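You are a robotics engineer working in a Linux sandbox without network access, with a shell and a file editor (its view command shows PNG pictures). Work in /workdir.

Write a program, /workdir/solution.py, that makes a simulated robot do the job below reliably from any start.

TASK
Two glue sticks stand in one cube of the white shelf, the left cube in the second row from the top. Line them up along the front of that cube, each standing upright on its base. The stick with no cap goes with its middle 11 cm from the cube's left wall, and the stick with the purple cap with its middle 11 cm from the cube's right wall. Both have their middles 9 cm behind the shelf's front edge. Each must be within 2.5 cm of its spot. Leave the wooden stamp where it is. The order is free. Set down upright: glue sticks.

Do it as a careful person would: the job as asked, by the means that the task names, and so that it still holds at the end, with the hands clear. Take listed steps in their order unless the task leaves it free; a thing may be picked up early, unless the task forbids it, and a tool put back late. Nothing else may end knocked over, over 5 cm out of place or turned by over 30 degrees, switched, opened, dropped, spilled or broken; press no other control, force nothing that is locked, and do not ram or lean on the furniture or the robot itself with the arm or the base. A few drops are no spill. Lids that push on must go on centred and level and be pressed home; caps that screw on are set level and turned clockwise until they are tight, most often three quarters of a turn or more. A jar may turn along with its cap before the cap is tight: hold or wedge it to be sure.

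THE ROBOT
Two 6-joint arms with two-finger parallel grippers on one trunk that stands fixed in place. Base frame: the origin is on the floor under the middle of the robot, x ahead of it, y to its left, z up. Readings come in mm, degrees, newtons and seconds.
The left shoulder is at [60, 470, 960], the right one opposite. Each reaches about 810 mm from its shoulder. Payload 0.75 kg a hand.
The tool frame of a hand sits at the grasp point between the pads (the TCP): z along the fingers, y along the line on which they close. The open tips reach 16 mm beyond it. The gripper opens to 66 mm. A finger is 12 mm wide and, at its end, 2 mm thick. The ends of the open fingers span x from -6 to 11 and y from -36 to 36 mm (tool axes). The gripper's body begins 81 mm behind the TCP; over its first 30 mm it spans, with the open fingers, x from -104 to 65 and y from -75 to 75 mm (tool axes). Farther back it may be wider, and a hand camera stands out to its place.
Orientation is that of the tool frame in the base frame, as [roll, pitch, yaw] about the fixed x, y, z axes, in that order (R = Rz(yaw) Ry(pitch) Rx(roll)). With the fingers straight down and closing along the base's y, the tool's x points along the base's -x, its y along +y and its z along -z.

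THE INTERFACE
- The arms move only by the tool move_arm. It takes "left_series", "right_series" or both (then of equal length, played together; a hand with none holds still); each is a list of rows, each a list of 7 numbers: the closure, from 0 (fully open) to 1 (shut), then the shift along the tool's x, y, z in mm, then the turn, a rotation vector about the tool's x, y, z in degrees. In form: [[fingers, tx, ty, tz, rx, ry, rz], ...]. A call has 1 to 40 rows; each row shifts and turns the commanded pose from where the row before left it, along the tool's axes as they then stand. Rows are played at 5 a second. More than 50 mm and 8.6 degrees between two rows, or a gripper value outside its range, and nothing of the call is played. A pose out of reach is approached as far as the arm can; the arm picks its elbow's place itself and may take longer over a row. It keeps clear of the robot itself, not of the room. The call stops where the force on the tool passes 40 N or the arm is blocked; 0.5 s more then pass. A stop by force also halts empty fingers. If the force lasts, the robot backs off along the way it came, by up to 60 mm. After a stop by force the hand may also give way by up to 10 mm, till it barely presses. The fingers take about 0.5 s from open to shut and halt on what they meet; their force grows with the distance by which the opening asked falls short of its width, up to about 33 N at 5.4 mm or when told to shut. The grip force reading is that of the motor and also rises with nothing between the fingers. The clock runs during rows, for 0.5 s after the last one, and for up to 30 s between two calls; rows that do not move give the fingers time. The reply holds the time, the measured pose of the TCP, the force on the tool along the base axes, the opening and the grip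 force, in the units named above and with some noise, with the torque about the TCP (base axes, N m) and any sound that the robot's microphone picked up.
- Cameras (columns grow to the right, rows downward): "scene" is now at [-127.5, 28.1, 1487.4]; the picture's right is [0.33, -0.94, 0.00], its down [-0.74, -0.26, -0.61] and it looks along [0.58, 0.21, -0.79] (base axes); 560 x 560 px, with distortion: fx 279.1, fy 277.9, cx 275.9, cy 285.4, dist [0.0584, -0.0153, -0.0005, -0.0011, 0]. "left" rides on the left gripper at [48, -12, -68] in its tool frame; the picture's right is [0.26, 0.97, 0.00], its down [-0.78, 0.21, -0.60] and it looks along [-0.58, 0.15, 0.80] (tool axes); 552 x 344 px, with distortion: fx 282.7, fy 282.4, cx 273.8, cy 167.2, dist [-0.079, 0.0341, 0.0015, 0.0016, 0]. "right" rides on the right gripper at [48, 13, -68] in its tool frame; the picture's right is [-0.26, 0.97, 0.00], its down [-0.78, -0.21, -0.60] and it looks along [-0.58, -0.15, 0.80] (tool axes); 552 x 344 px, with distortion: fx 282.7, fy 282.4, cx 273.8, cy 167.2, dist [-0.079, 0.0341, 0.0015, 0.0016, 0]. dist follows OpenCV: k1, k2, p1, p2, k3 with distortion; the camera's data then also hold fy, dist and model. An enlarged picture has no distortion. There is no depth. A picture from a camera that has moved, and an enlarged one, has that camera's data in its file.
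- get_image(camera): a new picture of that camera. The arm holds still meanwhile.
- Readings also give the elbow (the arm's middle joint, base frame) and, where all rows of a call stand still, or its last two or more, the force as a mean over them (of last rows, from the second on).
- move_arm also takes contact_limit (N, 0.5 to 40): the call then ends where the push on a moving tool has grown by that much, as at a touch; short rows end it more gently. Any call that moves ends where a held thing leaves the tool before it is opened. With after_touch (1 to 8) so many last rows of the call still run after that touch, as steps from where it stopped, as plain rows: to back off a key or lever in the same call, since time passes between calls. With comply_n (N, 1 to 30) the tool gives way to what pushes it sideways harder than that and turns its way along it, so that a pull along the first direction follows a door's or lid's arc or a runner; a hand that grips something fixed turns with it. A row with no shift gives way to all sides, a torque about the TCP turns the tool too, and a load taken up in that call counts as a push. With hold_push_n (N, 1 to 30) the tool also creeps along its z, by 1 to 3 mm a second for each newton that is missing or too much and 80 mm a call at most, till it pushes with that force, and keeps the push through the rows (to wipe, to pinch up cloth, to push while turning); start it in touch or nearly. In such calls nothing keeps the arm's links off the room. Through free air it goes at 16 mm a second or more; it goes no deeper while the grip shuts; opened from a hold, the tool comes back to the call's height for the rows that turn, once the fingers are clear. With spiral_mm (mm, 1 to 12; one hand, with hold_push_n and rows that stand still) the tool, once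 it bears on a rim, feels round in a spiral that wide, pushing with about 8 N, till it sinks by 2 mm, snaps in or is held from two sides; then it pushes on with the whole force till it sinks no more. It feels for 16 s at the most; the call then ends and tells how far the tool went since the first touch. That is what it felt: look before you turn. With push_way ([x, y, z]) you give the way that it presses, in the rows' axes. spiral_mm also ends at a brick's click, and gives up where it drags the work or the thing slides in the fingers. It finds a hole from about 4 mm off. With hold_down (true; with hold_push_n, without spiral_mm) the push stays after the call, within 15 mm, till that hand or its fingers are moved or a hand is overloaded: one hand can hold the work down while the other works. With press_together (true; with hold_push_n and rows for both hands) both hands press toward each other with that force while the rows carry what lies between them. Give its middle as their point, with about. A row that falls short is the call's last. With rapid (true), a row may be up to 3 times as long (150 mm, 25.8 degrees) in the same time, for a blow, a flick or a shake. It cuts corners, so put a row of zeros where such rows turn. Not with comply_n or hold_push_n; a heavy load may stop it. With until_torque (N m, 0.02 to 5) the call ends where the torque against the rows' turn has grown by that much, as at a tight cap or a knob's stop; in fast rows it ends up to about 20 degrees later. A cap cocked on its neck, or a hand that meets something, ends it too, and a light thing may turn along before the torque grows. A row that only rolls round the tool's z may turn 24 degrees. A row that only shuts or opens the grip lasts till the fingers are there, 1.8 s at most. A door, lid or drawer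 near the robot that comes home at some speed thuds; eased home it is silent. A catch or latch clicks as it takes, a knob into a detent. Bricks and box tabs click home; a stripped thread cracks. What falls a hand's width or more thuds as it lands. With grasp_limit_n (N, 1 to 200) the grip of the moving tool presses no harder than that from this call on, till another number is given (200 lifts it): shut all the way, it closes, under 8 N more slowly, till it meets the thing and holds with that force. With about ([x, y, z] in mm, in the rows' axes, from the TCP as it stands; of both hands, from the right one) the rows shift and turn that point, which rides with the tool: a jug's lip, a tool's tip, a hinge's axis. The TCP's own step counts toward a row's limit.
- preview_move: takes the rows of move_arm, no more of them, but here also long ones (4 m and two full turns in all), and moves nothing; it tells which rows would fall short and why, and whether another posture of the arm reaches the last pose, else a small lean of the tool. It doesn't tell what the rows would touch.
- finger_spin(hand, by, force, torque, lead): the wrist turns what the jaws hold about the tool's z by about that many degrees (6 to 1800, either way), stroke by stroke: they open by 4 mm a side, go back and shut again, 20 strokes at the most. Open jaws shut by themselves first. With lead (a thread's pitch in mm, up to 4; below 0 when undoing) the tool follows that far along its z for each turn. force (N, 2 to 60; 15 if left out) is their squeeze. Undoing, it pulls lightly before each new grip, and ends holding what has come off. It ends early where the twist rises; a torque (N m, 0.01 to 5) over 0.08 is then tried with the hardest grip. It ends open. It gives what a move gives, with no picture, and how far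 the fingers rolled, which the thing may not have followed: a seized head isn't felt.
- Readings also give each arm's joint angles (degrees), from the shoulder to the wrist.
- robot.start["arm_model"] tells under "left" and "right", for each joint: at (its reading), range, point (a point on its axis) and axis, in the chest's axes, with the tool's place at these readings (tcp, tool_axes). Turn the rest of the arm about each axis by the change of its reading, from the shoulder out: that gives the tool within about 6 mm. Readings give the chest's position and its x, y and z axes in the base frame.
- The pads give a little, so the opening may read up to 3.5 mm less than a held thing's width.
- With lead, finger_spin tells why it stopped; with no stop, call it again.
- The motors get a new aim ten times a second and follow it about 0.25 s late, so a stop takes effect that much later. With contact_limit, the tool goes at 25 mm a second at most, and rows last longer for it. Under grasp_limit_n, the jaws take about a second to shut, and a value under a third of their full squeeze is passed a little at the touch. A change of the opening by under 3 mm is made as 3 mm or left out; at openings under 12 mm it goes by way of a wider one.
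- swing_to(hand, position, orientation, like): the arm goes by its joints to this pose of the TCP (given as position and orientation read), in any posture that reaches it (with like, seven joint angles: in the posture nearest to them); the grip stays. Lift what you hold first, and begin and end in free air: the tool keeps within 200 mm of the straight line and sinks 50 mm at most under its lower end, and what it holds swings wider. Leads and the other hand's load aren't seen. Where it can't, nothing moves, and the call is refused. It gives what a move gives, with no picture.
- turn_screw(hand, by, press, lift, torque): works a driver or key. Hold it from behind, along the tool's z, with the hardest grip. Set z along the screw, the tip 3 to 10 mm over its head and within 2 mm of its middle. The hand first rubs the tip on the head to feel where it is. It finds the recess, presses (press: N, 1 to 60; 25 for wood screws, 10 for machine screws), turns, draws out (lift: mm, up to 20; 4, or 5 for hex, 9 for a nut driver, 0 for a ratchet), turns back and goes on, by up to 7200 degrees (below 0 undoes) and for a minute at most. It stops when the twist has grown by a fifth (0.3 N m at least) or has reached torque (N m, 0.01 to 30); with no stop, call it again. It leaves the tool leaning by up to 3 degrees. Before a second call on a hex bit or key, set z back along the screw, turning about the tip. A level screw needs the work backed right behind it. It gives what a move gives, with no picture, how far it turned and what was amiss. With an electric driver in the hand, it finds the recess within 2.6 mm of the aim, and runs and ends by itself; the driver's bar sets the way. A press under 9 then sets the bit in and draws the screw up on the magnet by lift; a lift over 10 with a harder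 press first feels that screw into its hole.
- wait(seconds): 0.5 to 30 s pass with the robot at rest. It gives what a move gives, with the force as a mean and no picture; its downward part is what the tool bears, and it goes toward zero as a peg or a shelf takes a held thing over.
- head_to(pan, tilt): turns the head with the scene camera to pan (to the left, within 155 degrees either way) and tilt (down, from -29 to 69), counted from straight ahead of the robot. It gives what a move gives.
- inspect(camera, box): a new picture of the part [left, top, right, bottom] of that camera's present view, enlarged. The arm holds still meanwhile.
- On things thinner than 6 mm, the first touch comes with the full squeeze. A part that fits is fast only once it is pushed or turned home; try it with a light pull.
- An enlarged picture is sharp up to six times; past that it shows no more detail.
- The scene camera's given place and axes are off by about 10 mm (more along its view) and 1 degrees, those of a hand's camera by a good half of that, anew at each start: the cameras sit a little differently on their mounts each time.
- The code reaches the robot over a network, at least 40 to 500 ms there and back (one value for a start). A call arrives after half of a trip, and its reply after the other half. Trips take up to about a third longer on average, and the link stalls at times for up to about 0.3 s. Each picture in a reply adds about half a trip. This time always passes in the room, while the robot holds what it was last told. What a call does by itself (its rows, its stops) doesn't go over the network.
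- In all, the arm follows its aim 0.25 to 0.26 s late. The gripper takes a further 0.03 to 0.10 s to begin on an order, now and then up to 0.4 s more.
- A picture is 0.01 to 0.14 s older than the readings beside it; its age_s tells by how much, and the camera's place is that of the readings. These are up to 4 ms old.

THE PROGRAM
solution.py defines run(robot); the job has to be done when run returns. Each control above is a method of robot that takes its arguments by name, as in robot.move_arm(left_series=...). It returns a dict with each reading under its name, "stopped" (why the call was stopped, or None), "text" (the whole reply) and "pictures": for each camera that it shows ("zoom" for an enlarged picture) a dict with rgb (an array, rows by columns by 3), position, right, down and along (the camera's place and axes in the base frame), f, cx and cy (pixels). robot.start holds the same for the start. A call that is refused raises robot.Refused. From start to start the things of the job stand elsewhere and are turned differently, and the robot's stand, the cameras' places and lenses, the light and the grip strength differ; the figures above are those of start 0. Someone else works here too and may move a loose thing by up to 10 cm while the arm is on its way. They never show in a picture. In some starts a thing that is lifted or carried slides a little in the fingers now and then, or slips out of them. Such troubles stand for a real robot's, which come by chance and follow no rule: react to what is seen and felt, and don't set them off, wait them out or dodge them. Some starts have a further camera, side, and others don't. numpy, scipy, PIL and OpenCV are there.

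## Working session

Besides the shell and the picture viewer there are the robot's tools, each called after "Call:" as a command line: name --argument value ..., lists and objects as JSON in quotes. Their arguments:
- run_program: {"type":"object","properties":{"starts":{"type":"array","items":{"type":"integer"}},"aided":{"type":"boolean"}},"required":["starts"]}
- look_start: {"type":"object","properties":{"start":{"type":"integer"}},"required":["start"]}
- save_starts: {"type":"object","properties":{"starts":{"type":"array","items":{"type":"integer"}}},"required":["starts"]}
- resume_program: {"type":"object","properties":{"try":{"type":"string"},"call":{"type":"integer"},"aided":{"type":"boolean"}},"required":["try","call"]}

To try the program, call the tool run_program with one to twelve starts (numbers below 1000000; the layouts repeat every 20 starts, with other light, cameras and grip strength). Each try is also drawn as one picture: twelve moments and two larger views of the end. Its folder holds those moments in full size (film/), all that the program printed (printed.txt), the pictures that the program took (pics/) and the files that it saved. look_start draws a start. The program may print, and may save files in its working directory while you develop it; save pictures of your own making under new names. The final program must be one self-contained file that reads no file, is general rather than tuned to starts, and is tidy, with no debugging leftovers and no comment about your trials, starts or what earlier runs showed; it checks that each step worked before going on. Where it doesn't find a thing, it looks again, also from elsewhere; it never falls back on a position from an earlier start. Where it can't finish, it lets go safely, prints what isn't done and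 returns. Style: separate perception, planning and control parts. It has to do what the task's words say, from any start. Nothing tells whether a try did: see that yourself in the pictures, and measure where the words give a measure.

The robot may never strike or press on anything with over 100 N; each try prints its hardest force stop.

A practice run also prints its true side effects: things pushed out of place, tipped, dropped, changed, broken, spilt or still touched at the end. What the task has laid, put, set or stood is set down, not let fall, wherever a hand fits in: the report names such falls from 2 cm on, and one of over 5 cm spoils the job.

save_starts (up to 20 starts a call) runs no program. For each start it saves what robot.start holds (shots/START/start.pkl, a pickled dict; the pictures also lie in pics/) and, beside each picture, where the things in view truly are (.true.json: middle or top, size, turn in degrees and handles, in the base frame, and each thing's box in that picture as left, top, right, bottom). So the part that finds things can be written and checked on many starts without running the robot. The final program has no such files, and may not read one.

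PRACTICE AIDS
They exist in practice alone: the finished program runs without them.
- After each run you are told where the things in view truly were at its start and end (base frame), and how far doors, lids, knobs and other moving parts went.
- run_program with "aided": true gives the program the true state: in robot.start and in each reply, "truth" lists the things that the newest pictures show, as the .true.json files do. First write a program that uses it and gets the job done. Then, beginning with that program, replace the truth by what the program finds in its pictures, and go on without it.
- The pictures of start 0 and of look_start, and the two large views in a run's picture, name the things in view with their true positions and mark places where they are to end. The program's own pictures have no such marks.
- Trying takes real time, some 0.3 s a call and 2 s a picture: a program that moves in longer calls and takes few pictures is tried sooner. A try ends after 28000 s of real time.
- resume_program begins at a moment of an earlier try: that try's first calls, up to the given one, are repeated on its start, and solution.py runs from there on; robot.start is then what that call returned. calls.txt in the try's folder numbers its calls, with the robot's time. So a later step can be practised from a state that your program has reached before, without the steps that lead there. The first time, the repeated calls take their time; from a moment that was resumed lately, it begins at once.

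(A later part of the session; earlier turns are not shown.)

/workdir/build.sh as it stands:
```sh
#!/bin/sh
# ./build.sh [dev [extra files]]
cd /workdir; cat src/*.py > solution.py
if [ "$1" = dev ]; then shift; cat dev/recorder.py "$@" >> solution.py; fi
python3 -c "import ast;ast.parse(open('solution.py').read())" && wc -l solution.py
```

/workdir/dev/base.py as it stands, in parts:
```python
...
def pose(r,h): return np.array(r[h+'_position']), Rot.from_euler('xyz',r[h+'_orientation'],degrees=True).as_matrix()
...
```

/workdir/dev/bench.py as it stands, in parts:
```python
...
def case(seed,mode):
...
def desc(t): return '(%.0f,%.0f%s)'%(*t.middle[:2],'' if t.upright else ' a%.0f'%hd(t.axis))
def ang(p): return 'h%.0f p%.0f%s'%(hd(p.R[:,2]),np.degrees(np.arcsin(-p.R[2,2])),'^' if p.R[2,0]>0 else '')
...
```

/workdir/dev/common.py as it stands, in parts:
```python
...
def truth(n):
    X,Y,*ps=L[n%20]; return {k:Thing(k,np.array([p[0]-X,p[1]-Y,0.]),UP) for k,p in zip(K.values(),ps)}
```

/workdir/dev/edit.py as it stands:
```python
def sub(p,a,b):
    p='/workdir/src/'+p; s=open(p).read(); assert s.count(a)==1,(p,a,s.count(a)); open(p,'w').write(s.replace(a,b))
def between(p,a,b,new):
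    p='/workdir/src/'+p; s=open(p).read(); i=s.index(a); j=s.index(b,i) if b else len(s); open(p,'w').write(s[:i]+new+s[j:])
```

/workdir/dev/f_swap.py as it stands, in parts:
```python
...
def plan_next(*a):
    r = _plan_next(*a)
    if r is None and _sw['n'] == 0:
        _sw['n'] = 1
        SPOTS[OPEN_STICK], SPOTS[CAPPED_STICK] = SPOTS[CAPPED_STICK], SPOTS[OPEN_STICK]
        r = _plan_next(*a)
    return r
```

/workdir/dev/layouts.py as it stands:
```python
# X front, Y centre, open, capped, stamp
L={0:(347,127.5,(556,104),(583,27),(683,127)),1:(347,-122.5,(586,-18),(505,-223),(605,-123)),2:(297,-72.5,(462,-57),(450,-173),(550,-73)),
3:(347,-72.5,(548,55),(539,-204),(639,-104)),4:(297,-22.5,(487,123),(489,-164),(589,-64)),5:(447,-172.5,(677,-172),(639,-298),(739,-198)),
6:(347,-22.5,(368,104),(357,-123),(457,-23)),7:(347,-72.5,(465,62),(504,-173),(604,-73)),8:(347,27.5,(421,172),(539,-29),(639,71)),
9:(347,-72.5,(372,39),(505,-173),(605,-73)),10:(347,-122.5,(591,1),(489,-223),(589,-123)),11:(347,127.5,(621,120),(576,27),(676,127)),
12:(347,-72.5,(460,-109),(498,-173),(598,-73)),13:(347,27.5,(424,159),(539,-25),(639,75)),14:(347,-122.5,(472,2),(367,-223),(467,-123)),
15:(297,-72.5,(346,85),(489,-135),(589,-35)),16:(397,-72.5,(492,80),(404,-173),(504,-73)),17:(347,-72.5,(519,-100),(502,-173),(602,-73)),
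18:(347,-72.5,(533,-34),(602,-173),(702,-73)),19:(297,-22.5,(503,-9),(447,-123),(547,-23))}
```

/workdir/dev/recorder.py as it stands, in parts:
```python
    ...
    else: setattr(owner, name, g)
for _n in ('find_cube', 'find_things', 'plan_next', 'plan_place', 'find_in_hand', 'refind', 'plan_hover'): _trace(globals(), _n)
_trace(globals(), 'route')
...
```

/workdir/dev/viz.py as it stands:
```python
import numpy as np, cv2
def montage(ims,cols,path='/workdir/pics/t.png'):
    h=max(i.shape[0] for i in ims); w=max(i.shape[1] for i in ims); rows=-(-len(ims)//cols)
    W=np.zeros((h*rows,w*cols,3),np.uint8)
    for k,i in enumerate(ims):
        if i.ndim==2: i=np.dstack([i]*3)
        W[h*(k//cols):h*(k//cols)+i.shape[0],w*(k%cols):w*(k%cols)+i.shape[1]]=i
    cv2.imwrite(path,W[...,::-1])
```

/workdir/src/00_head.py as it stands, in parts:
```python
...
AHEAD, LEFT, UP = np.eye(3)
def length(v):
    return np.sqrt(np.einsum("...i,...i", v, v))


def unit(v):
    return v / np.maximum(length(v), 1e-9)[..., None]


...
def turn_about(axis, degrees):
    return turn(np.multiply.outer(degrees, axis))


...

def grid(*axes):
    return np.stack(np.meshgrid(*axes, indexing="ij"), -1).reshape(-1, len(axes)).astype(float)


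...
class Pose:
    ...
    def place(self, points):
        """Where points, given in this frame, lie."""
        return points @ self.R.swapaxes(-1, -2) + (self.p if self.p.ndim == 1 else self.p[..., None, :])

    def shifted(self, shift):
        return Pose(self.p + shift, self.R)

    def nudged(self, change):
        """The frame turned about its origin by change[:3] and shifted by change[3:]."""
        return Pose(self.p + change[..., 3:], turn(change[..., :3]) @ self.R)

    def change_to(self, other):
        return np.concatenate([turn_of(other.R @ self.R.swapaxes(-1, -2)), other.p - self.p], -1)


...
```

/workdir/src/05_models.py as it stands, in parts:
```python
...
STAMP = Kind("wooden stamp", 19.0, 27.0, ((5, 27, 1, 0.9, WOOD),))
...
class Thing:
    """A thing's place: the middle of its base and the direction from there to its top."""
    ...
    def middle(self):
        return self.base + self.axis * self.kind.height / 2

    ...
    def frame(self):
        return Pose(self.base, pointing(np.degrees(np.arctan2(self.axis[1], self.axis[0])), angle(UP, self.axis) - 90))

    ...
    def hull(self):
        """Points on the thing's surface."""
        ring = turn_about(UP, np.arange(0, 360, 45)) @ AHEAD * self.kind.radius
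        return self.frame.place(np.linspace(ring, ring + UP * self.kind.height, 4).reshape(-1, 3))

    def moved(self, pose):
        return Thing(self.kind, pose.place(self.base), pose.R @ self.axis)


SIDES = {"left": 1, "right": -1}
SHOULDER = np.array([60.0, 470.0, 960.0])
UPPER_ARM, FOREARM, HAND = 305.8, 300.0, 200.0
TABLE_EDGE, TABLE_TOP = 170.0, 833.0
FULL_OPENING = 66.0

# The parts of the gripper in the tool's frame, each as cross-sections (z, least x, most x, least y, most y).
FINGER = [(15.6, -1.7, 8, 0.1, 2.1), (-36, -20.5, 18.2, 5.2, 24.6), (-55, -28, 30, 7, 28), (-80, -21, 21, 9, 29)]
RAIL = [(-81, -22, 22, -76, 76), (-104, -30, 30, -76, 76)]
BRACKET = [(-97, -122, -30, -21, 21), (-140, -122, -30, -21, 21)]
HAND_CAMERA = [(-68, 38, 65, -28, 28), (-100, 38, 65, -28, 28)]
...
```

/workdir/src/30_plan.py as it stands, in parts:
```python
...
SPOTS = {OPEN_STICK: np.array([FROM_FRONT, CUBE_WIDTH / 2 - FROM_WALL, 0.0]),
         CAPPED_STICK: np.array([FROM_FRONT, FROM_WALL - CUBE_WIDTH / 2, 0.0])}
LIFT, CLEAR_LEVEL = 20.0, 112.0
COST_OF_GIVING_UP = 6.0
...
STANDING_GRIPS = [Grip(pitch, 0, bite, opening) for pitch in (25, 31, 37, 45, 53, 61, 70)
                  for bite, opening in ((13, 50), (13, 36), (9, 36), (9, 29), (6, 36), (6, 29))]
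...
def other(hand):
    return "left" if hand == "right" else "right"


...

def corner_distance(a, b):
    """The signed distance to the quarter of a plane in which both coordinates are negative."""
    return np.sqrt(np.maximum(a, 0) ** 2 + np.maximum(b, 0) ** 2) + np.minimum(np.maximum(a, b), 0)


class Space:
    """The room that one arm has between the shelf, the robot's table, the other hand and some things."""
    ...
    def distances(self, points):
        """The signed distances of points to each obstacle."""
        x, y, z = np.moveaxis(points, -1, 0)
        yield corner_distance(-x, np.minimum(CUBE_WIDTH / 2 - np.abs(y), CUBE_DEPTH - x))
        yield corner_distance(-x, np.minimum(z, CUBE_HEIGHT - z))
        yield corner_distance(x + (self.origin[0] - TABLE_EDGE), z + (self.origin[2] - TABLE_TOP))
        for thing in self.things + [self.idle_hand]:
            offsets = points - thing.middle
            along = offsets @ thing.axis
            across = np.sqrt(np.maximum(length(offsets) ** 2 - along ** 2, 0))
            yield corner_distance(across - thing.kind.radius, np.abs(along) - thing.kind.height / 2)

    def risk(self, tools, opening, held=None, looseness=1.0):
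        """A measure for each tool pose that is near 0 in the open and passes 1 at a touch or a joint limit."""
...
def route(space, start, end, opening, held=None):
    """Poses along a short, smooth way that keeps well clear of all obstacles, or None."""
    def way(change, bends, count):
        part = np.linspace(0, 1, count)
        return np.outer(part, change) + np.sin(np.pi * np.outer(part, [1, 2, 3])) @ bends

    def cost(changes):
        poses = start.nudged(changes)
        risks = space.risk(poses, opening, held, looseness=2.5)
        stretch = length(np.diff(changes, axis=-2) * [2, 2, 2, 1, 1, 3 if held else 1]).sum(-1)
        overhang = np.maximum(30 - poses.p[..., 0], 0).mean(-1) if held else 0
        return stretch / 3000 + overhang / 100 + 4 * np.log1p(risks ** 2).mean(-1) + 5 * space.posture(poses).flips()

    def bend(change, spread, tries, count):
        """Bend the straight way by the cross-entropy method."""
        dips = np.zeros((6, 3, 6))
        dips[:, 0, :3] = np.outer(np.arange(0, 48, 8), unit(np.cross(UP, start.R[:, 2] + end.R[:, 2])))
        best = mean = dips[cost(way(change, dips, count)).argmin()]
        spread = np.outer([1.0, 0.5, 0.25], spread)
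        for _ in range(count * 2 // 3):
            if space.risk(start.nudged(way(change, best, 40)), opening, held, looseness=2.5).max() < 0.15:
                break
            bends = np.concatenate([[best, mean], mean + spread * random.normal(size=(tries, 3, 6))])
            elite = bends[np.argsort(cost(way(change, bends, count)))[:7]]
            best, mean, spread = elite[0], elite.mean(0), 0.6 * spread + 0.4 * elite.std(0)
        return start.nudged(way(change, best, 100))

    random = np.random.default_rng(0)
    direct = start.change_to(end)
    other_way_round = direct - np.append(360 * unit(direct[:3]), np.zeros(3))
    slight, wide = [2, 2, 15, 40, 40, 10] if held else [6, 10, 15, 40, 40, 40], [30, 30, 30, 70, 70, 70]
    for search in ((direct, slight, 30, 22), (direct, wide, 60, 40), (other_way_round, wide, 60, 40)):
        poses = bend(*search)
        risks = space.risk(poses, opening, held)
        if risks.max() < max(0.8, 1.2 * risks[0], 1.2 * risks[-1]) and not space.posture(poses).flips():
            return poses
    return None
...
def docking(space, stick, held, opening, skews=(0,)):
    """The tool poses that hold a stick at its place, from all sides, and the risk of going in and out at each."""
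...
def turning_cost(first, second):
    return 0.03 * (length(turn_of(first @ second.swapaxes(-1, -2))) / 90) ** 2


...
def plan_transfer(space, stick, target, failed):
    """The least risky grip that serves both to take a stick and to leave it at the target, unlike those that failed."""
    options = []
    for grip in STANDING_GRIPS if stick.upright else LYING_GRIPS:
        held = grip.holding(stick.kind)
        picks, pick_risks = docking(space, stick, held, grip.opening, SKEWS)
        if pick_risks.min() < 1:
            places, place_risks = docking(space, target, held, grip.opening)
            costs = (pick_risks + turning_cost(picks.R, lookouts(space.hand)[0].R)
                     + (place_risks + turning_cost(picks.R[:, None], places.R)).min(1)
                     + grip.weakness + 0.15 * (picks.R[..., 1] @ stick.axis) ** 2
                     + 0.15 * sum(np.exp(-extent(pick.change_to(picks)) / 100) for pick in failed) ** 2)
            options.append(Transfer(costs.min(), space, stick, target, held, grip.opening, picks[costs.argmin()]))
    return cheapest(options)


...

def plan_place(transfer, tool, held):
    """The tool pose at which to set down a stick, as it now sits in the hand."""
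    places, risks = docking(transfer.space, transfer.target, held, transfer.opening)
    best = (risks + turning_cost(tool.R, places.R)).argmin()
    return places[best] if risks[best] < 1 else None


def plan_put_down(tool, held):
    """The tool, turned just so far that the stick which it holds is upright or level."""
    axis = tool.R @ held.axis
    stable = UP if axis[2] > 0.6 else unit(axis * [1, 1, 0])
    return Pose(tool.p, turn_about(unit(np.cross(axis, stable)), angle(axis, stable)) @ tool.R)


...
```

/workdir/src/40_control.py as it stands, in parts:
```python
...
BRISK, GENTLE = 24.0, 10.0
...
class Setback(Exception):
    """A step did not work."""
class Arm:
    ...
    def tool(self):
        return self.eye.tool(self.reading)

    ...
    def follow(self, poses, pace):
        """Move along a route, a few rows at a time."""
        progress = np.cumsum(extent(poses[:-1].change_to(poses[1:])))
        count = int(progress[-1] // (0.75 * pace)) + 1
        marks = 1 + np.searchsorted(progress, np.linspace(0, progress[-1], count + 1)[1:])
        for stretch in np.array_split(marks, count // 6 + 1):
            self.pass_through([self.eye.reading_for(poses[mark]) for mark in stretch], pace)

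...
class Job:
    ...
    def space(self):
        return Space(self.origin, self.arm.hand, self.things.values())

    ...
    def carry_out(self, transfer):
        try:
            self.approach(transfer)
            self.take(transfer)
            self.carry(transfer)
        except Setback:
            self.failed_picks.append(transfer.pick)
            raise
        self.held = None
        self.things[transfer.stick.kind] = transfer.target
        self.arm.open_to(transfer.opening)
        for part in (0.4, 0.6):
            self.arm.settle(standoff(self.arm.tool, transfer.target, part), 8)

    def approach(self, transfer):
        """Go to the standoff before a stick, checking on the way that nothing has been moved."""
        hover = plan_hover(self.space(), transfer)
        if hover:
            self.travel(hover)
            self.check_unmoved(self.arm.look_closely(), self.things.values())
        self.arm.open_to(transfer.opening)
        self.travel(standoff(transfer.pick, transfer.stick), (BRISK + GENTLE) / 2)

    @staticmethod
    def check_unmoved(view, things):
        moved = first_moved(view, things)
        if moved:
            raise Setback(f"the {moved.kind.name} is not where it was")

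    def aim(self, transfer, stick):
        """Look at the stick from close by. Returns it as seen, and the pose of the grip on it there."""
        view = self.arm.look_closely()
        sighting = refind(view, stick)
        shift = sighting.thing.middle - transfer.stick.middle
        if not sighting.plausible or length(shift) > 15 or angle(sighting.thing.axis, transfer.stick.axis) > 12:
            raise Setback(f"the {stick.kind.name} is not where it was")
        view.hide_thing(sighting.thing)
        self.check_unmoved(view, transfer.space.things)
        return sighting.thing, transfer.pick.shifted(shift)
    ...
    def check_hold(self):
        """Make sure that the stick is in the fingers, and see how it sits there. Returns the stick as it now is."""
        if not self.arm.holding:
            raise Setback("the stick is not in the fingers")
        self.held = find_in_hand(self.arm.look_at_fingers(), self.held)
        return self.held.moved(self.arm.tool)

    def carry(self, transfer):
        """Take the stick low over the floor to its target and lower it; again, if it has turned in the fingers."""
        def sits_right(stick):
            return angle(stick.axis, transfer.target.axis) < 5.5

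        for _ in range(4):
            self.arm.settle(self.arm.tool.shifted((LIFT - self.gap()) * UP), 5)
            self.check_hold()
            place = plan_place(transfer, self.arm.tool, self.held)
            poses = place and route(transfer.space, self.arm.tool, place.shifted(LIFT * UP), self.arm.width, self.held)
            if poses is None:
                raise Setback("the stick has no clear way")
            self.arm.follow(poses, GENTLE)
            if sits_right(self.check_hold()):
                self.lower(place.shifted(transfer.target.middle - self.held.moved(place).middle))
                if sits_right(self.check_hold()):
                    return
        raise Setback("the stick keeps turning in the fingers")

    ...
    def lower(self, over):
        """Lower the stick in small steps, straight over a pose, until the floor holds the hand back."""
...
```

```bash
cd /workdir && python3 dev/summ.py 018
```

```text
018_start60 cube 360 128 s348 L68ocs e13 L57o 
  #16 l o(211,-23)>(90,59) c0.01 o50 h10 p45 aim[-2  1  1] aim[-2  1  1] w17.7 ih(1 0.4 1 t0)g23 ih(1 0.2 1 t0)g23 ih(1 0.1 1 t0)g1 e10 L62ocs 
  #60 l c(239,-102)>(90,-59) c0.07 o50 h-20 p37 aim[-3  1  1] aim[-3  2  1] w17.7 ih(-0 0.2 -1 t0)g18 ih(0 0.2 -1 t0)g24 ih(0 0.2 -1 t0)g1 e10 L66ocs 
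  #109 l c(93,-61)>(90,59) c0.01 o50 h-10 p45 aim[-2  0  1] aim[-1  1  1] w17.7 ih(0 0.2 2 t0)g19 
   !! #126 carry RAISED Setback('the stick has no clear way') e10 L65ocs 
  #144 l o(94,57)>(90,-59) c0.03 o50 h-0 p45 aim[-2  0  1] aim[-3  0  1] w18.0 ih(1 0.0 -0 t0)g21 
   !! #161 carry RAISED Setback('the stick has no clear way') e9 L64ocs 
  #179 l c(94,-61)>(90,59) c0.08 o50 h-40 p61 aim[-2  0  0] aim[-2  1  0] w18.0 ih(0 0.1 -3 t0)g17 
   !! #199 carry RAISED Setback('the stick has no clear way') L64ocs 
  #214 l c(94,-66)>(90,59) c0.17 o50 h-0 p61 aim[0 2 1] aim[0 2 1] w17.1 ih(2 -0.2 1 t0)g21 
   !! #230 carry RAISED Setback('the stick has no clear way') L64ocs 
  #248 l o(94,56)>(90,-59) c0.12 o50 h50 p61 aim[0 2 1] aim[-1  2  1] w18.0 ih(-1 0.1 0 t0)g23 ih(-1 0.0 0 t0)g20 ih(-1 0.3 0 t0)g0 L64ocs(LYING)
018_start64 cube 294 -29 s348 e12 L65ocs L64cs 
  #16 r c(194,-144)>(90,-59) c0.75 o36 h-40 p25 aim[-1  2  2] aim[-2  2  2] w17.9 ih(0 -0.1 1 t0)g21 ih(0 -0.2 1 t0)g20 ih(0 -0.2 1 t0)g1 L64ocs 
  #63 r o(192,146)>(90,59) c0.45 o36 h40 p31 aim[-1  0  1] aim[-1 -2  1] w17.9 ih(0 -0.2 -0 t0)g17 ih(0 0.1 -0 t0)g24 ih(0 0.1 -0 t0)g1 L64ocs 
  #107 r c(94,-57)>(90,59) c0.01 o50 h-0 p45 aim[0 1 1] aim[0 0 1] w17.6 ih(1 -0.3 1 t0)g18 
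   !! #122 carry RAISED Setback('the stick has no clear way') L65ocs 
  #138 r o(93,60)>(90,-59) c0.03 o50 h10 p45 aim[0 0 0] aim[-1 -1  1] w17.6 ih(1 0.0 1 t0)g25 
   !! #155 carry RAISED Setback('the stick has no clear way') L66ocs 
  #173 r c(95,-58)>(90,59) c0.08 o50 h-30 p45 aim[ 0 -1  1] aim[-1  0  1] w17.9 ih(0 -0.4 -1 t0)g18 ih(0 -0.4 -1 t0)g20 ih(0 -0.4 -1 t0)g0 L66ocs(LYING)
```

View /workdir/runs/018_start64/film.png

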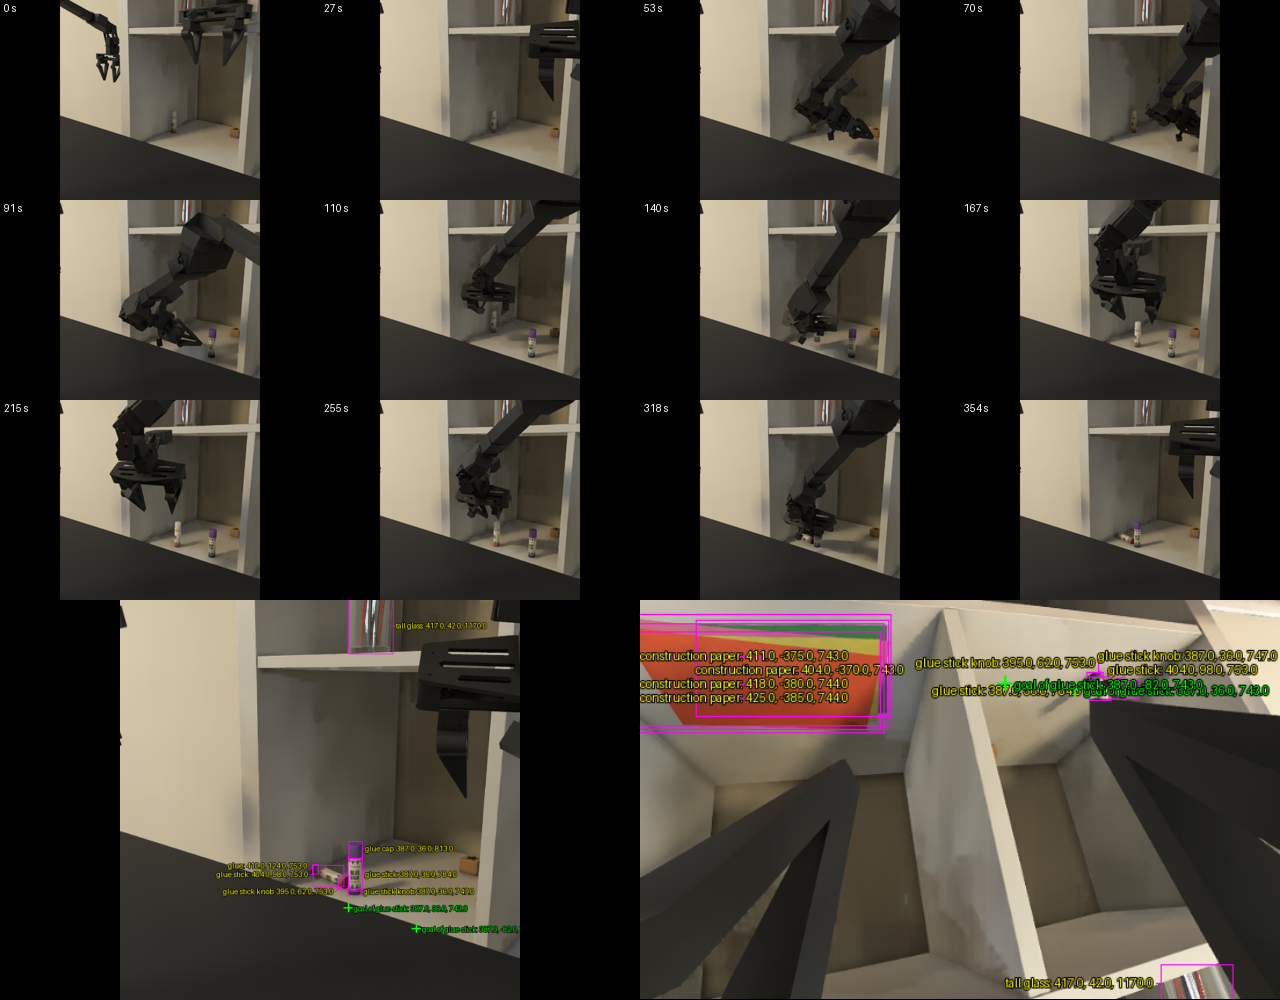

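```bash
cd /workdir && cat dev/edit.py && cat dev/bench.py && python3 - <<'EOF'
import sys; sys.path.insert(0,'dev')
from edit import *
sub('05_models.py','''    def moved(self, pose):
        return Thing(self.kind, pose.place(self.base), pose.R @ self.axis)
''','''    def moved(self, pose):
        return Thing(self.kind, pose.place(self.base), pose.R @ self.axis)

    def distance(self, points):
        """The signed distances of points to the thing's surface."""
        offsets = points - self.middle
        along = offsets @ self.axis
        across = np.sqrt(np.maximum(length(offsets) ** 2 - along ** 2, 0))
        return corner_distance(across - self.kind.radius, np.abs(along) - self.kind.height / 2)

    def gap_to(self, other):
        core = np.linspace(self.base, self.base + self.axis * self.kind.height, 9)
        return other.distance(core).min() - self.kind.radius
''')
sub('30_plan.py','''def corner_distance(a, b):
    """The signed distance to the quarter of a plane in which both coordinates are negative."""
    return np.sqrt(np.maximum(a, 0) ** 2 + np.maximum(b, 0) ** 2) + np.minimum(np.maximum(a, b), 0)


''','')
sub('00_head.py','''def grid(*axes):''','''def corner_distance(a, b):
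    """The signed distance to the quarter of a plane in which both coordinates are negative."""
    return np.sqrt(np.maximum(a, 0) ** 2 + np.maximum(b, 0) ** 2) + np.minimum(np.maximum(a, b), 0)


def grid(*axes):''')
sub('30_plan.py','''            offsets = points - thing.middle
            along = offsets @ thing.axis
            across = np.sqrt(np.maximum(length(offsets) ** 2 - along ** 2, 0))
            yield corner_distance(across - thing.kind.radius, np.abs(along) - thing.kind.height / 2)
''','''            yield thing.distance(points)
''')
sub('30_plan.py','''    options = []
    for grip in STANDING_GRIPS''','''    gap = min((target.gap_to(thing) for thing in space.things), default=np.inf)
    if gap < LEAST_GAP:
        return None
    options = []
    for grip in STANDING_GRIPS''')
sub('30_plan.py','''                     + grip.weakness + 0.15 * (picks''','''                     + np.exp((LEAST_GAP - gap) / 4) + grip.weakness + 0.15 * (picks''')
sub('30_plan.py','LIFT, CLEAR_LEVEL = 20.0, 112.0','LIFT, CLEAR_LEVEL, LEAST_GAP = 20.0, 112.0, 4.0')
EOF
./build.sh
```

```text
def sub(p,a,b):
    p='/workdir/src/'+p; s=open(p).read(); assert s.count(a)==1,(p,a,s.count(a)); open(p,'w').write(s.replace(a,b))
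def between(p,a,b,new):
    p='/workdir/src/'+p; s=open(p).read(); i=s.index(a); j=s.index(b,i) if b else len(s); open(p,'w').write(s[:i]+new+s[j:])
exec(open('/workdir/dev/common.py').read())
def case(seed,mode):
    r=np.random.default_rng(seed); n=seed%20; T=truth(n); origin=np.array([*L[n][:2],743.]); k=[OPEN_STICK,CAPPED_STICK][r.integers(2)]
    o=OPEN_STICK if k is CAPPED_STICK else CAPPED_STICK
    if r.random()<.5: T[o]=final_place(T[o],T.values())
    if mode=='moved': k=[OPEN_STICK,CAPPED_STICK,STAMP][r.integers(3)]
    while True:
        a=turn_about(UP,r.uniform(0,360))@AHEAD
        if mode=='lying':
            s=r.random(); t=Thing(k,T[k].base*s+SPOTS[k]*(1-s)+a*r.uniform(-15,10)+r.normal(0,12,3)*[1,1,0]+UP*k.radius,a)
        else: t=Thing(k,T[k].base+a*r.uniform(40,100),UP)
        h=t.hull
        if abs(h[:,1]).max()<CUBE_WIDTH/2-(0 if mode=='lying' else 10) and h[:,0].max()<CUBE_DEPTH-5 and t.middle[0]>15 and all(length(h[:,None]-u.hull).min()>12 for u in T.values() if u.kind is not k): break
    T[k]=t; return origin,T,t
def hd(v): return np.degrees(np.arctan2(v[1],v[0]))
def desc(t): return '(%.0f,%.0f%s)'%(*t.middle[:2],'' if t.upright else ' a%.0f'%hd(t.axis))
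def ang(p): return 'h%.0f p%.0f%s'%(hd(p.R[:,2]),np.degrees(np.arcsin(-p.R[2,2])),'^' if p.R[2,0]>0 else '')
def sim(seed,mode):
    origin,T,t=case(seed,mode); hand='left' if origin[1]>0 else 'right'; out=[f'{seed} X{origin[0]:.0f} Y{origin[1]:.0f} {t.kind.name[-6:]} {desc(t)}:']; failed=[]; t0=time.time(); ok=False
    for _ in range(9):
        tr=plan_next(origin,list(T.values()),hand,failed)
        if tr is None: ok=all(is_placed(T[k],T.values()) for k in SPOTS); break
        hand=tr.space.hand; sp=Space(origin,hand,T.values()); look=lookouts(hand)[0]; hov=plan_hover(sp,tr) or look
        place=plan_place(tr,tr.pick,tr.held); bad=None
        if route(sp,look,hov,66) is None: bad='hover'
        elif route(sp,hov,standoff(tr.pick,tr.stick),tr.opening) is None: bad='approach'
        elif place is None or route(tr.space,tr.pick.shifted(LIFT*UP),place.shifted(LIFT*UP),18,tr.held) is None: bad='carry'
        else:
            sp=tr.space.including(tr.target)
            if route(sp,plan_shift(sp,standoff(place,tr.target),tr.opening,UP*max(0,CLEAR_LEVEL-standoff(place,tr.target).p[2])),look,tr.opening) is None: bad='RETURN'
        if bad or tr.stick.kind is t.kind or tr.cost>.5: out.append(f'[{hand[0]} {ang(tr.pick)}>{desc(tr.target)} c{tr.cost:.2f}{" !"+bad if bad else ""}]')
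        if bad=='RETURN': break
        if bad: failed.append(tr.pick)
        else: T[tr.stick.kind]=tr.target
    return ok,('ok  ' if ok else 'FAIL ')+' '.join(out)[:260]+' %.0fs'%(time.time()-t0)
def job(a): return sim(*a)
if len(sys.argv)>2:
    from multiprocessing import Pool
    with Pool(2) as p: res=p.map(job,[(s,sys.argv[1]) for s in eval(sys.argv[2])],1)
    for ok,s in res:
        if len(sys.argv)>3 or not ok or '!' in s: print(s)
    print(sum(r[0] for r in res),'of',len(res))
1293 solution.py
```

```bash
cd /workdir && python3 - <<'EOF'
p='dev/bench.py'; s=open(p).read()
s=s.replace("""    if mode=='moved': k=""","""    if mode=='block':
        while True:
            U=dict(T)
            for kk,sp in ((k,SPOTS[o]),(o,SPOTS[k]))[:1+seed%2] if seed%3 else ((STAMP,SPOTS[k]),):
                t=U[kk]=Thing(kk,sp+turn_about(UP,r.uniform(0,360))@AHEAD*r.uniform(0,50 if kk is not STAMP else 80),UP)
            if all(length(a.base-b.base)>a.kind.radius+b.kind.radius+10 for a in U.values() for b in U.values() if a is not b): return origin,U,t
    if mode=='moved': k=""")
s=s.replace("""        elif place is None or route(tr.space,tr.pick.shifted(LIFT*UP),place.shifted(LIFT*UP),18,tr.held) is None: bad='carry'
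""","""        elif place is None or (way:=route(tr.space,tr.pick.shifted(LIFT*UP),place.shifted(LIFT*UP),18,tr.held)) is None: bad='carry'
        elif min(length(dense(s)[:,None]-dense(u)).min() for u in tr.space.things for s in [tr.target]+[tr.held.moved(way[i]) for i in range(0,100,3)])<3: bad='HIT'
""")
s=s.replace("if bad=='RETURN': break","if bad in('RETURN','HIT'): break")
s=s.replace("def hd(v)","""def dense(t):
    ring=turn_about(UP,np.arange(0,360,15))@AHEAD*t.kind.radius
    return t.frame.place(np.linspace(ring,ring+UP*t.kind.height,14).reshape(-1,3))
def hd(v)""")
open(p,'w').write(s)
EOF
export OMP_NUM_THREADS=1; time python3 dev/bench.py block "range(60)"; python3 - <<'EOF'
exec(open('/workdir/dev/common.py').read())
for n in range(20):
    T=truth(n); print(n,[ (t.kind.name[-5:],t.base[:2].round().tolist()) for t in T.values()])
EOF
```

```text
FAIL 0 X347 Y128  stamp (91,-58): 5s
ok  11 X347 Y128 le cap (118,96): [l h50 p37>(90,-59) c0.05 !carry] [l h60 p45>(90,-59) c0.12] 14s
FAIL 12 X347 Y-72  stamp (86,-67): 15s
ok  13 X347 Y28 no cap (132,-37): [r h20 p37>(90,59) c0.22 !carry] [r h20 p45>(90,59) c0.24 !carry] [r h20 p25>(90,59) c0.45 !carry] [r h10 p53>(90,59) c0.75] 30s
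ok  14 X347 Y-122 no cap (77,-100): [r h-100 p45>(90,59) c0.22 !carry] [r h-20 p31>(90,59) c0.30] 9s
FAIL 15 X297 Y-72  stamp (88,-56): [r h80 p37>(90,59) c0.60] 13s
FAIL 18 X347 Y-72  stamp (89,-52): 12s
ok  19 X297 Y-22 no cap (77,-25): [r h-0 p53>(90,-59) c0.10 !carry] [r h-40 p45>(90,59) c0.05] 16s
FAIL 21 X347 Y-122  stamp (88,52): 13s
ok  22 X297 Y-72 le cap (118,76): [r h30 p45>(90,-59) c0.02 !carry] [r h20 p53>(90,-59) c0.09 !carry] [r h20 p31>(90,-59) c0.18] 20s
ok  37 X347 Y-72 le cap (81,79): [r h20 p45>(90,-59) c0.07] [r h10 p45>(90,59) c0.08 !carry] 14s
ok  46 X347 Y-22 le cap (86,90): [r h70 p61>(90,-59) c0.60 !carry] [r h70 p61>(90,-59) c0.75 !carry] [r h70 p53>(90,-59) c1.04] 21s
ok  56 X397 Y-72 no cap (126,-63): [r h-10 p53>(90,59) c0.03 !carry] [r h-0 p45>(90,59) c0.09] 16s
55 of 60
0 [('o cap', [209.0, -24.0]), ('e cap', [236.0, -100.0]), ('stamp', [336.0, -0.0])]
1 [('o cap', [239.0, 104.0]), ('e cap', [158.0, -100.0]), ('stamp', [258.0, -0.0])]
2 [('o cap', [165.0, 16.0]), ('e cap', [153.0, -100.0]), ('stamp', [253.0, -0.0])]
3 [('o cap', [201.0, 128.0]), ('e cap', [192.0, -132.0]), ('stamp', [292.0, -32.0])]
4 [('o cap', [190.0, 146.0]), ('e cap', [192.0, -142.0]), ('stamp', [292.0, -42.0])]
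5 [('o cap', [230.0, 0.0]), ('e cap', [192.0, -126.0]), ('stamp', [292.0, -26.0])]
6 [('o cap', [21.0, 126.0]), ('e cap', [10.0, -100.0]), ('stamp', [110.0, -0.0])]
7 [('o cap', [118.0, 134.0]), ('e cap', [157.0, -100.0]), ('stamp', [257.0, -0.0])]
8 [('o cap', [74.0, 144.0]), ('e cap', [192.0, -56.0]), ('stamp', [292.0, 44.0])]
9 [('o cap', [25.0, 112.0]), ('e cap', [158.0, -100.0]), ('stamp', [258.0, -0.0])]
10 [('o cap', [244.0, 124.0]), ('e cap', [142.0, -100.0]), ('stamp', [242.0, -0.0])]
11 [('o cap', [274.0, -8.0]), ('e cap', [229.0, -100.0]), ('stamp', [329.0, -0.0])]
12 [('o cap', [113.0, -36.0]), ('e cap', [151.0, -100.0]), ('stamp', [251.0, -0.0])]
13 [('o cap', [77.0, 132.0]), ('e cap', [192.0, -52.0]), ('stamp', [292.0, 48.0])]
14 [('o cap', [125.0, 124.0]), ('e cap', [20.0, -100.0]), ('stamp', [120.0, -0.0])]
15 [('o cap', [49.0, 158.0]), ('e cap', [192.0, -62.0]), ('stamp', [292.0, 38.0])]
16 [('o cap', [95.0, 152.0]), ('e cap', [7.0, -100.0]), ('stamp', [107.0, -0.0])]
17 [('o cap', [172.0, -28.0]), ('e cap', [155.0, -100.0]), ('stamp', [255.0, -0.0])]
18 [('o cap', [186.0, 38.0]), ('e cap', [255.0, -100.0]), ('stamp', [355.0, -0.0])]
19 [('o cap', [206.0, 14.0]), ('e cap', [150.0, -100.0]), ('stamp', [250.0, -0.0])]
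real	4m4.927s
user	7m44.588s
sys	0m15.033s
```

```bash
cd /workdir && python3 - <<'EOF'
import sys; sys.path.insert(0,'dev')
from edit import *
sub('30_plan.py','''        dips = np.zeros((6, 3, 6))
        dips[:, 0, :3] = np.outer(np.arange(0, 48, 8), unit(np.cross(UP, start.R[:, 2] + end.R[:, 2])))
        best = mean = dips[cost(way(change, dips, count)).argmin()]
''','''        best = mean = guesses[cost(way(change, guesses, count)).argmin()]
''')
sub('30_plan.py','''    random = np.random.default_rng(0)
    direct =''','''    ahead = unit((start.R[:, 2] + end.R[:, 2]) * [1, 1, 0])
    dips = [np.outer([degrees, 0, 0], [*np.cross(UP, ahead), 0, 0, 0]) for degrees in range(0, 48, 8)]
    bows = [np.outer([mm, 0, mm / 3], [0, 0, 0, *-ahead]) for mm in range(20, 120, 15)]
    guesses, random = np.array(dips + bows if held else dips), np.random.default_rng(0)
    direct =''')
between('30_plan.py','def plan_place(','def plan_put_down(','''def plan_carry(transfer, tool, held):
    """The way for a lifted stick, as it sits in the hand, to just over its target, or None."""
    places, risks = docking(transfer.space, transfer.target, held, transfer.opening)
    best = (risks + turning_cost(tool.R, places.R)).argmin()
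    if risks[best] >= 1:
        return None
    return route(transfer.space, tool, places[best].shifted(LIFT * UP), 2 * held.kind.radius, held)


''')
sub('40_control.py','''            place = plan_place(transfer, self.arm.tool, self.held)
            poses = place and route(transfer.space, self.arm.tool, place.shifted(LIFT * UP), self.arm.width, self.held)
            if poses is None:
                raise Setback("the stick has no clear way")
            self.arm.follow(poses, GENTLE)
            if sits_right(self.check_hold()):
                self.lower(place.shifted(transfer.target.middle - self.held.moved(place).middle))
''','''            poses = self.way_for(transfer, self.arm.tool, self.held)
            self.arm.follow(poses, GENTLE)
            if sits_right(self.check_hold()):
                self.lower(poses[-1].shifted(transfer.target.middle - self.held.moved(poses[-1]).middle))
''')
sub('40_control.py','''        try:
            self.approach(transfer)
''','''        """Make a transfer, if there will be a way to carry the stick, and leave the stick."""
        try:
            self.way_for(transfer, transfer.pick.shifted(LIFT * UP), transfer.held)
            self.approach(transfer)
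''')
sub('40_control.py','''    def approach(self, transfer):''','''    @staticmethod
    def way_for(transfer, tool, held):
        poses = plan_carry(transfer, tool, held)
        if poses is None:
            raise Setback("the stick has no clear way")
        return poses

    def approach(self, transfer):''')
p='dev/bench.py'; s=open(p).read()
s=s.replace("place=plan_place(tr,tr.pick,tr.held); bad=None","way=plan_carry(tr,tr.pick.shifted(LIFT*UP),tr.held); place=way and way[-1].shifted(-LIFT*UP); bad=None")
s=s.replace("place is None or (way:=route(tr.space,tr.pick.shifted(LIFT*UP),place.shifted(LIFT*UP),18,tr.held)) is None","way is None")
s=s.replace("""c{tr.cost:.2f}{" !"+bad if bad else ""}]')""","""c{tr.cost:.2f}{" !"+bad if bad else " z%.0f x%.0f"%(max(tr.held.moved(way[i]).hull[:,2].min() for i in range(100)),min(tr.held.moved(way[i]).middle[0] for i in range(100)))}]')""")
open(p,'w').write(s)
p='dev/recorder.py'; s=open(p).read(); open(p,'w').write(s.replace("'plan_place', ",""))
EOF
./build.sh; export OMP_NUM_THREADS=1; time python3 dev/bench.py block "[11,13,14,19,22,37,46,56]" v;  python3 dev/bench.py moved "range(60)" v
```

```text
1302 solution.py
ok  11 X347 Y128 le cap (118,96): [l h50 p37>(90,-59) c0.05 !carry] [l h60 p45>(90,-59) c0.12 z81 x33] 13s
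ok  13 X347 Y28 no cap (132,-37): [r h20 p37>(90,59) c0.22 !carry] [r h20 p45>(90,59) c0.24 !carry] [r h20 p25>(90,59) c0.45 !carry] [r h10 p53>(90,59) c0.75 z61 x63] 28s
ok  14 X347 Y-122 no cap (77,-100): [r h-100 p45>(90,59) c0.22 !carry] [r h-20 p31>(90,59) c0.30 z29 x41] 9s
ok  19 X297 Y-22 no cap (77,-25): [r h-0 p53>(90,-59) c0.10 !carry] [r h-40 p45>(90,59) c0.05 z26 x75] 18s
FAIL 22 X297 Y-72 le cap (118,76): [r h30 p45>(90,-59) c0.02 !carry] [r h20 p53>(90,-59) c0.09 !carry] [r h20 p31>(90,-59) c0.18 !carry] [r h40 p37>(90,-59) c0.35 !carry] [r h20 p61>(90,-59) c0.56 !carry] [r h10 p25>(90,-59) c0.79 !HIT] 45s
ok  37 X347 Y-72 le cap (81,79): [r h20 p45>(90,-59) c0.07 z26 x68] [r h10 p45>(90,59) c0.08 !carry] 14s
ok  46 X347 Y-22 le cap (86,90): [r h70 p61>(90,-59) c0.60 !carry] [r h70 p61>(90,-59) c0.75 !carry] [r h70 p53>(90,-59) c1.04 z36 x-2] 22s
ok  56 X397 Y-72 no cap (126,-63): [r h-10 p53>(90,59) c0.03 !carry] [r h-0 p45>(90,59) c0.09 !carry] [r h-20 p31>(90,59) c0.18 !carry] [r h-20 p70>(90,59) c0.32 !carry] [r h-0 p25>(90,59) c0.41 z77 x77] 34s
7 of 8
ok  0 X347 Y128 le cap (276,-90): [l h-20 p37>(90,-59) c0.05 z30 x85] 1s
ok  1 X347 Y-122 le cap (218,-24): [r h-0 p31>(90,-59) c0.06 z26 x90] 5s
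ok  2 X297 Y-72 no cap (108,17): [r h20 p45>(90,59) c0.01 z20 x90] 4s
ok  3 X347 Y-72 no cap (114,-12): [r h10 p45>(90,59) c0.01 z20 x90] 4s
ok  4 X297 Y-22  stamp (336,-48): [r h-40 p25>(90,-59) c0.58 z28 x90] 6s
ok  5 X447 Y-172  stamp (351,-5): 5s
ok  6 X347 Y-22 le cap (48,-13): [r h10 p45>(90,-59) c0.02 z20 x48] 5s
ok  7 X347 Y-72 le cap (128,-13): [r h10 p45>(90,-59) c0.01 z20 x90] 6s
ok  8 X347 Y28 no cap (117,98): [l h30 p45>(90,59) c0.02 z28 x80] 5s
ok  9 X347 Y-72  stamp (189,-53): 1s
ok  10 X347 Y-122  stamp (265,-44): 2s
ok  11 X347 Y128 no cap (240,-32): [l h10 p53>(90,59) c0.16 !approach] [l h-10 p37>(90,59) c0.26 z36 x65] 12s
ok  12 X347 Y-72 no cap (132,11): [r h10 p45>(90,59) c0.01 z20 x90] 5s
ok  13 X347 Y28  stamp (313,-4): 5s
ok  14 X347 Y-122  stamp (126,-83): 2s
ok  15 X297 Y-72  stamp (268,73): [r h80 p37>(90,59) c0.60 z34 x16] 5s
ok  16 X397 Y-72 le cap (58,-67): [r h-10 p45>(90,-59) c0.02 z20 x58] 1s
ok  17 X347 Y-72  stamp (197,-23): 2s
ok  18 X347 Y-72 le cap (246,-56): [r h-20 p31>(90,-59) c0.08 z37 x84] 6s
ok  19 X297 Y-22 le cap (143,-57): [r h-0 p37>(90,-59) c0.02 z28 x86] 6s
ok  20 X347 Y128 no cap (141,108): [l h40 p37>(90,59) c0.03 z25 x90] 6s
ok  21 X347 Y-122  stamp (247,-44): 6s
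ok  22 X297 Y-72 le cap (220,-59): [r h-10 p25>(90,-59) c0.27 z34 x76] 2s
ok  23 X347 Y-72  stamp (324,2): 6s
ok  24 X297 Y-22 no cap (127,114): [r h40 p45>(90,59) c0.02 z28 x76] 1s
ok  25 X447 Y-172 no cap (103,119): [r h60 p37>(90,59) c0.03 z20 x90] 4s
ok  26 X347 Y-22 le cap (85,-66): 0s
ok  27 X347 Y-72  stamp (300,40): 1s
ok  28 X347 Y28  stamp (296,2): 5s
ok  29 X347 Y-72 no cap (53,141): [r h80 p37>(90,59) c0.05 z31 x29] 5s
ok  30 X347 Y-122 no cap (263,33): [r h10 p25>(90,59) c0.18 z35 x90] 2s
ok  31 X347 Y128  stamp (297,-61): 2s
ok  32 X347 Y-72 no cap (70,5): [r h20 p45>(90,59) c0.01 z20 x70] 5s
ok  33 X347 Y28 le cap (238,-83): [l h-30 p25>(90,-59) c0.80 z28 x90] 7s
ok  34 X347 Y-122 no cap (38,133): [r h80 p37>(90,59) c0.05 z30 x30] 5s
ok  35 X297 Y-72 le cap (179,-97): [r h-30 p31>(90,-59) c0.06 z25 x90] [r h80 p37>(90,59) c0.60 z34 x16] 6s
ok  36 X397 Y-72 no cap (145,113): [r h30 p37>(90,59) c0.05 z29 x86] 1s
ok  37 X347 Y-72  stamp (330,34): 5s
ok  38 X347 Y-72 le cap (76,-135): [r h-70 p37>(90,-59) c0.06 z27 x57] 6s
ok  39 X297 Y-22 le cap (188,-56): [r h-10 p31>(90,-59) c0.14 z30 x78] 6s
ok  40 X347 Y128  stamp (301,-89): 6s
ok  41 X347 Y-122  stamp (321,63): 5s
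ok  42 X297 Y-72  stamp (305,-64): 1s
FAIL 43 X347 Y-72 le cap (282,-120): 7s
ok  44 X297 Y-22 no cap (138,137): [r h-40 p25>(90,-59) c0.58 z28 x90] [r h40 p31>(90,59) c0.12 z29 x82] 7s
ok  45 X447 Y-172 le cap (105,-131): [r h-50 p37>(90,-59) c0.05 z27 x72] 4s
ok  46 X347 Y-22  stamp (151,-19): 2s
ok  47 X347 Y-72  stamp (212,10): 6s
ok  48 X347 Y28 le cap (111,-64): [l h-10 p45>(90,-59) c0.01 z20 x90] 5s
ok  49 X347 Y-72 le cap (98,-52): 1s
ok  50 X347 Y-122  stamp (148,-30): 6s
ok  51 X347 Y128  stamp (327,53): 2s
ok  52 X347 Y-72 le cap (111,-105): [r h-40 p45>(90,-59) c0.03 z26 x72] 5s
ok  53 X347 Y28 no cap (111,58): [l h-0 p45>(90,59) c0.01 z20 x90] 6s
ok  54 X347 Y-122 no cap (101,83): [r h20 p45>(90,59) c0.01 z20 x75] 5s
ok  55 X297 Y-72  stamp (303,90): [r h80 p37>(90,59) c0.60 z34 x16] 6s
ok  56 X397 Y-72  stamp (190,-11): 2s
ok  57 X347 Y-72  stamp (288,-51): 3s
ok  58 X347 Y-72 no cap (188,91): [r h30 p45>(90,59) c0.02 z26 x89] 6s
ok  59 X297 Y-22 le cap (196,-59): [r h-30 p37>(90,-59) c0.12 z38 x77] 7s
59 of 60
real	1m48.212s
user	2m50.308s
sys	0m12.603s
```

```bash
cd /workdir && export OMP_NUM_THREADS=1; cat > /tmp/d.py <<'EOF'
import sys; sys.argv=sys.argv[:1]
exec(open('/workdir/dev/bench.py').read())
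np.set_printoptions(precision=2,suppress=True,linewidth=200)
for seed in (22,56,11,19,13,14):
    origin,T,t=case(seed,'block'); hand='left' if origin[1]>0 else 'right'
    tr=plan_next(origin,list(T.values()),hand,[])
    print(seed,origin,[desc(u) for u in T.values()],desc(tr.stick),desc(tr.target),ang(tr.pick))
    places,risks=docking(tr.space,tr.target,tr.held,tr.opening); b=(risks+turning_cost(tr.pick.R,places.R)).argmin()
    start=tr.pick.shifted(LIFT*UP); end=places[b].shifted(LIFT*UP); ch=start.change_to(end); part=np.linspace(0,1,100)
    ahead = unit((start.R[:, 2] + end.R[:, 2]) * [1, 1, 0])
    for mm in (0,35,65,95):
        w=np.outer(part,ch)+np.sin(np.pi*np.outer(part,[1,2,3]))@np.outer([mm,0,mm/3],[0,0,0,*-ahead])
        r=tr.space.risk(start.nudged(w),20,tr.held); print('  ',mm,ang(end),r[::9],'minx %.0f'%start.nudged(w).p[:,0].min())
EOF
python3 /tmp/d.py
```

```text
22 [297.  -72.5 743. ] ['(90,59)', '(118,76)', '(253,-0)'] (118,76) (90,-59) h30 p45
   0 h-0 p45 [ 0.13  2.88 16.19 10.57  0.42  0.02  0.    0.    0.    0.    0.    0.  ] minx 91
   35 h-0 p45 [ 0.13 19.12 74.07  0.22  0.    0.    0.    0.    0.    0.    0.    0.  ] minx 65
   65 h-0 p45 [  0.13 108.87   0.     0.     0.     0.     0.     0.     0.     0.     0.     0.  ] minx 38
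   95 h-0 p45 [0.13 0.13 0.   0.   0.   0.   0.   0.   0.01 0.01 0.   0.  ] minx 11
56 [397.  -72.5 743. ] ['(126,-63)', '(90,-59)', '(107,-0)'] (126,-63) (90,59) h-10 p53
   0 h-0 p53 [ 0.27  7.53  2.16  9.67 17.67 17.5  17.56 17.48  1.38  0.01  0.    0.  ] minx 92
   35 h-0 p53 [ 0.27 35.2  29.59  1.81  1.5  10.25  3.42  0.03  0.    0.    0.    0.  ] minx 68
   65 h-0 p53 [ 0.27 53.16  0.02  0.    0.    0.    0.    0.    0.    0.    0.    0.  ] minx 40
   95 h-0 p53 [0.27 5.55 0.   0.   0.   0.   0.   0.   0.   0.   0.   0.  ] minx 12
11 [347.  127.5 743. ] ['(89,-60)', '(118,96)', '(329,-0)'] (89,-60) (90,59) h-10 p45
   0 h20 p45 [0. 0. 0. 0. 0. 0. 0. 0. 0. 0. 0. 0.] minx 90
   35 h20 p45 [0. 0. 0. 0. 0. 0. 0. 0. 0. 0. 0. 0.] minx 57
   65 h20 p45 [0. 0. 0. 0. 0. 0. 0. 0. 0. 0. 0. 0.] minx 29
   95 h20 p45 [0. 0. 0. 0. 0. 0. 0. 0. 0. 0. 0. 0.] minx 1
19 [297.  -22.5 743. ] ['(77,-25)', '(90,62)', '(250,-0)'] (90,62) (90,-59) h-0 p53
   0 h-60 p53 [ 0.    0.    0.    0.    0.02  1.15  3.3  67.95 29.96  2.76  0.36  0.76] minx 91
   35 h-60 p53 [ 0.    0.01  0.01  0.    0.    0.    0.03  0.34  0.33 27.99 25.35  0.76] minx 63
   65 h-60 p53 [ 0.    0.02  0.04  0.02  0.01  0.    0.    0.    0.    0.   15.86  0.76] minx 38
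   95 h-60 p53 [0.   0.07 0.24 0.08 0.02 0.01 0.   0.   0.   0.   0.23 0.76] minx 14
13 [347.   27.5 743. ] ['(132,-37)', '(95,47)', '(292,48)'] (95,47) (90,-59) h-0 p45
   0 h-10 p45 [0. 0. 0. 0. 0. 0. 0. 0. 0. 0. 0. 0.] minx 91
   35 h-10 p45 [0. 0. 0. 0. 0. 0. 0. 0. 0. 0. 0. 0.] minx 59
   65 h-10 p45 [0. 0. 0. 0. 0. 0. 0. 0. 0. 0. 0. 0.] minx 31
   95 h-10 p45 [0. 0. 0. 0. 0. 0. 0. 0. 0. 0. 0. 0.] minx 3
14 [ 347.  -122.5  743. ] ['(77,-100)', '(90,-59)', '(120,-0)'] (77,-100) (90,59) h-100 p45
   0 h-0 p45 [ 0.71 22.8  10.71 65.55  1.59  0.04  0.02  0.07  0.03  0.    0.    0.  ] minx 77
   35 h-0 p45 [ 0.71 33.27  0.19  0.01  0.01  0.01  0.    0.    0.03  0.06  0.01  0.  ] minx 59
   65 h-0 p45 [0.71 2.21 0.03 0.29 0.18 0.04 0.01 0.13 0.85 0.9  0.11 0.  ] minx 41
   95 h-0 p45 [ 0.71  0.02  1.21  5.9   0.73  0.07  0.1   2.73  8.66 11.79  0.87  0.  ] minx 23
```

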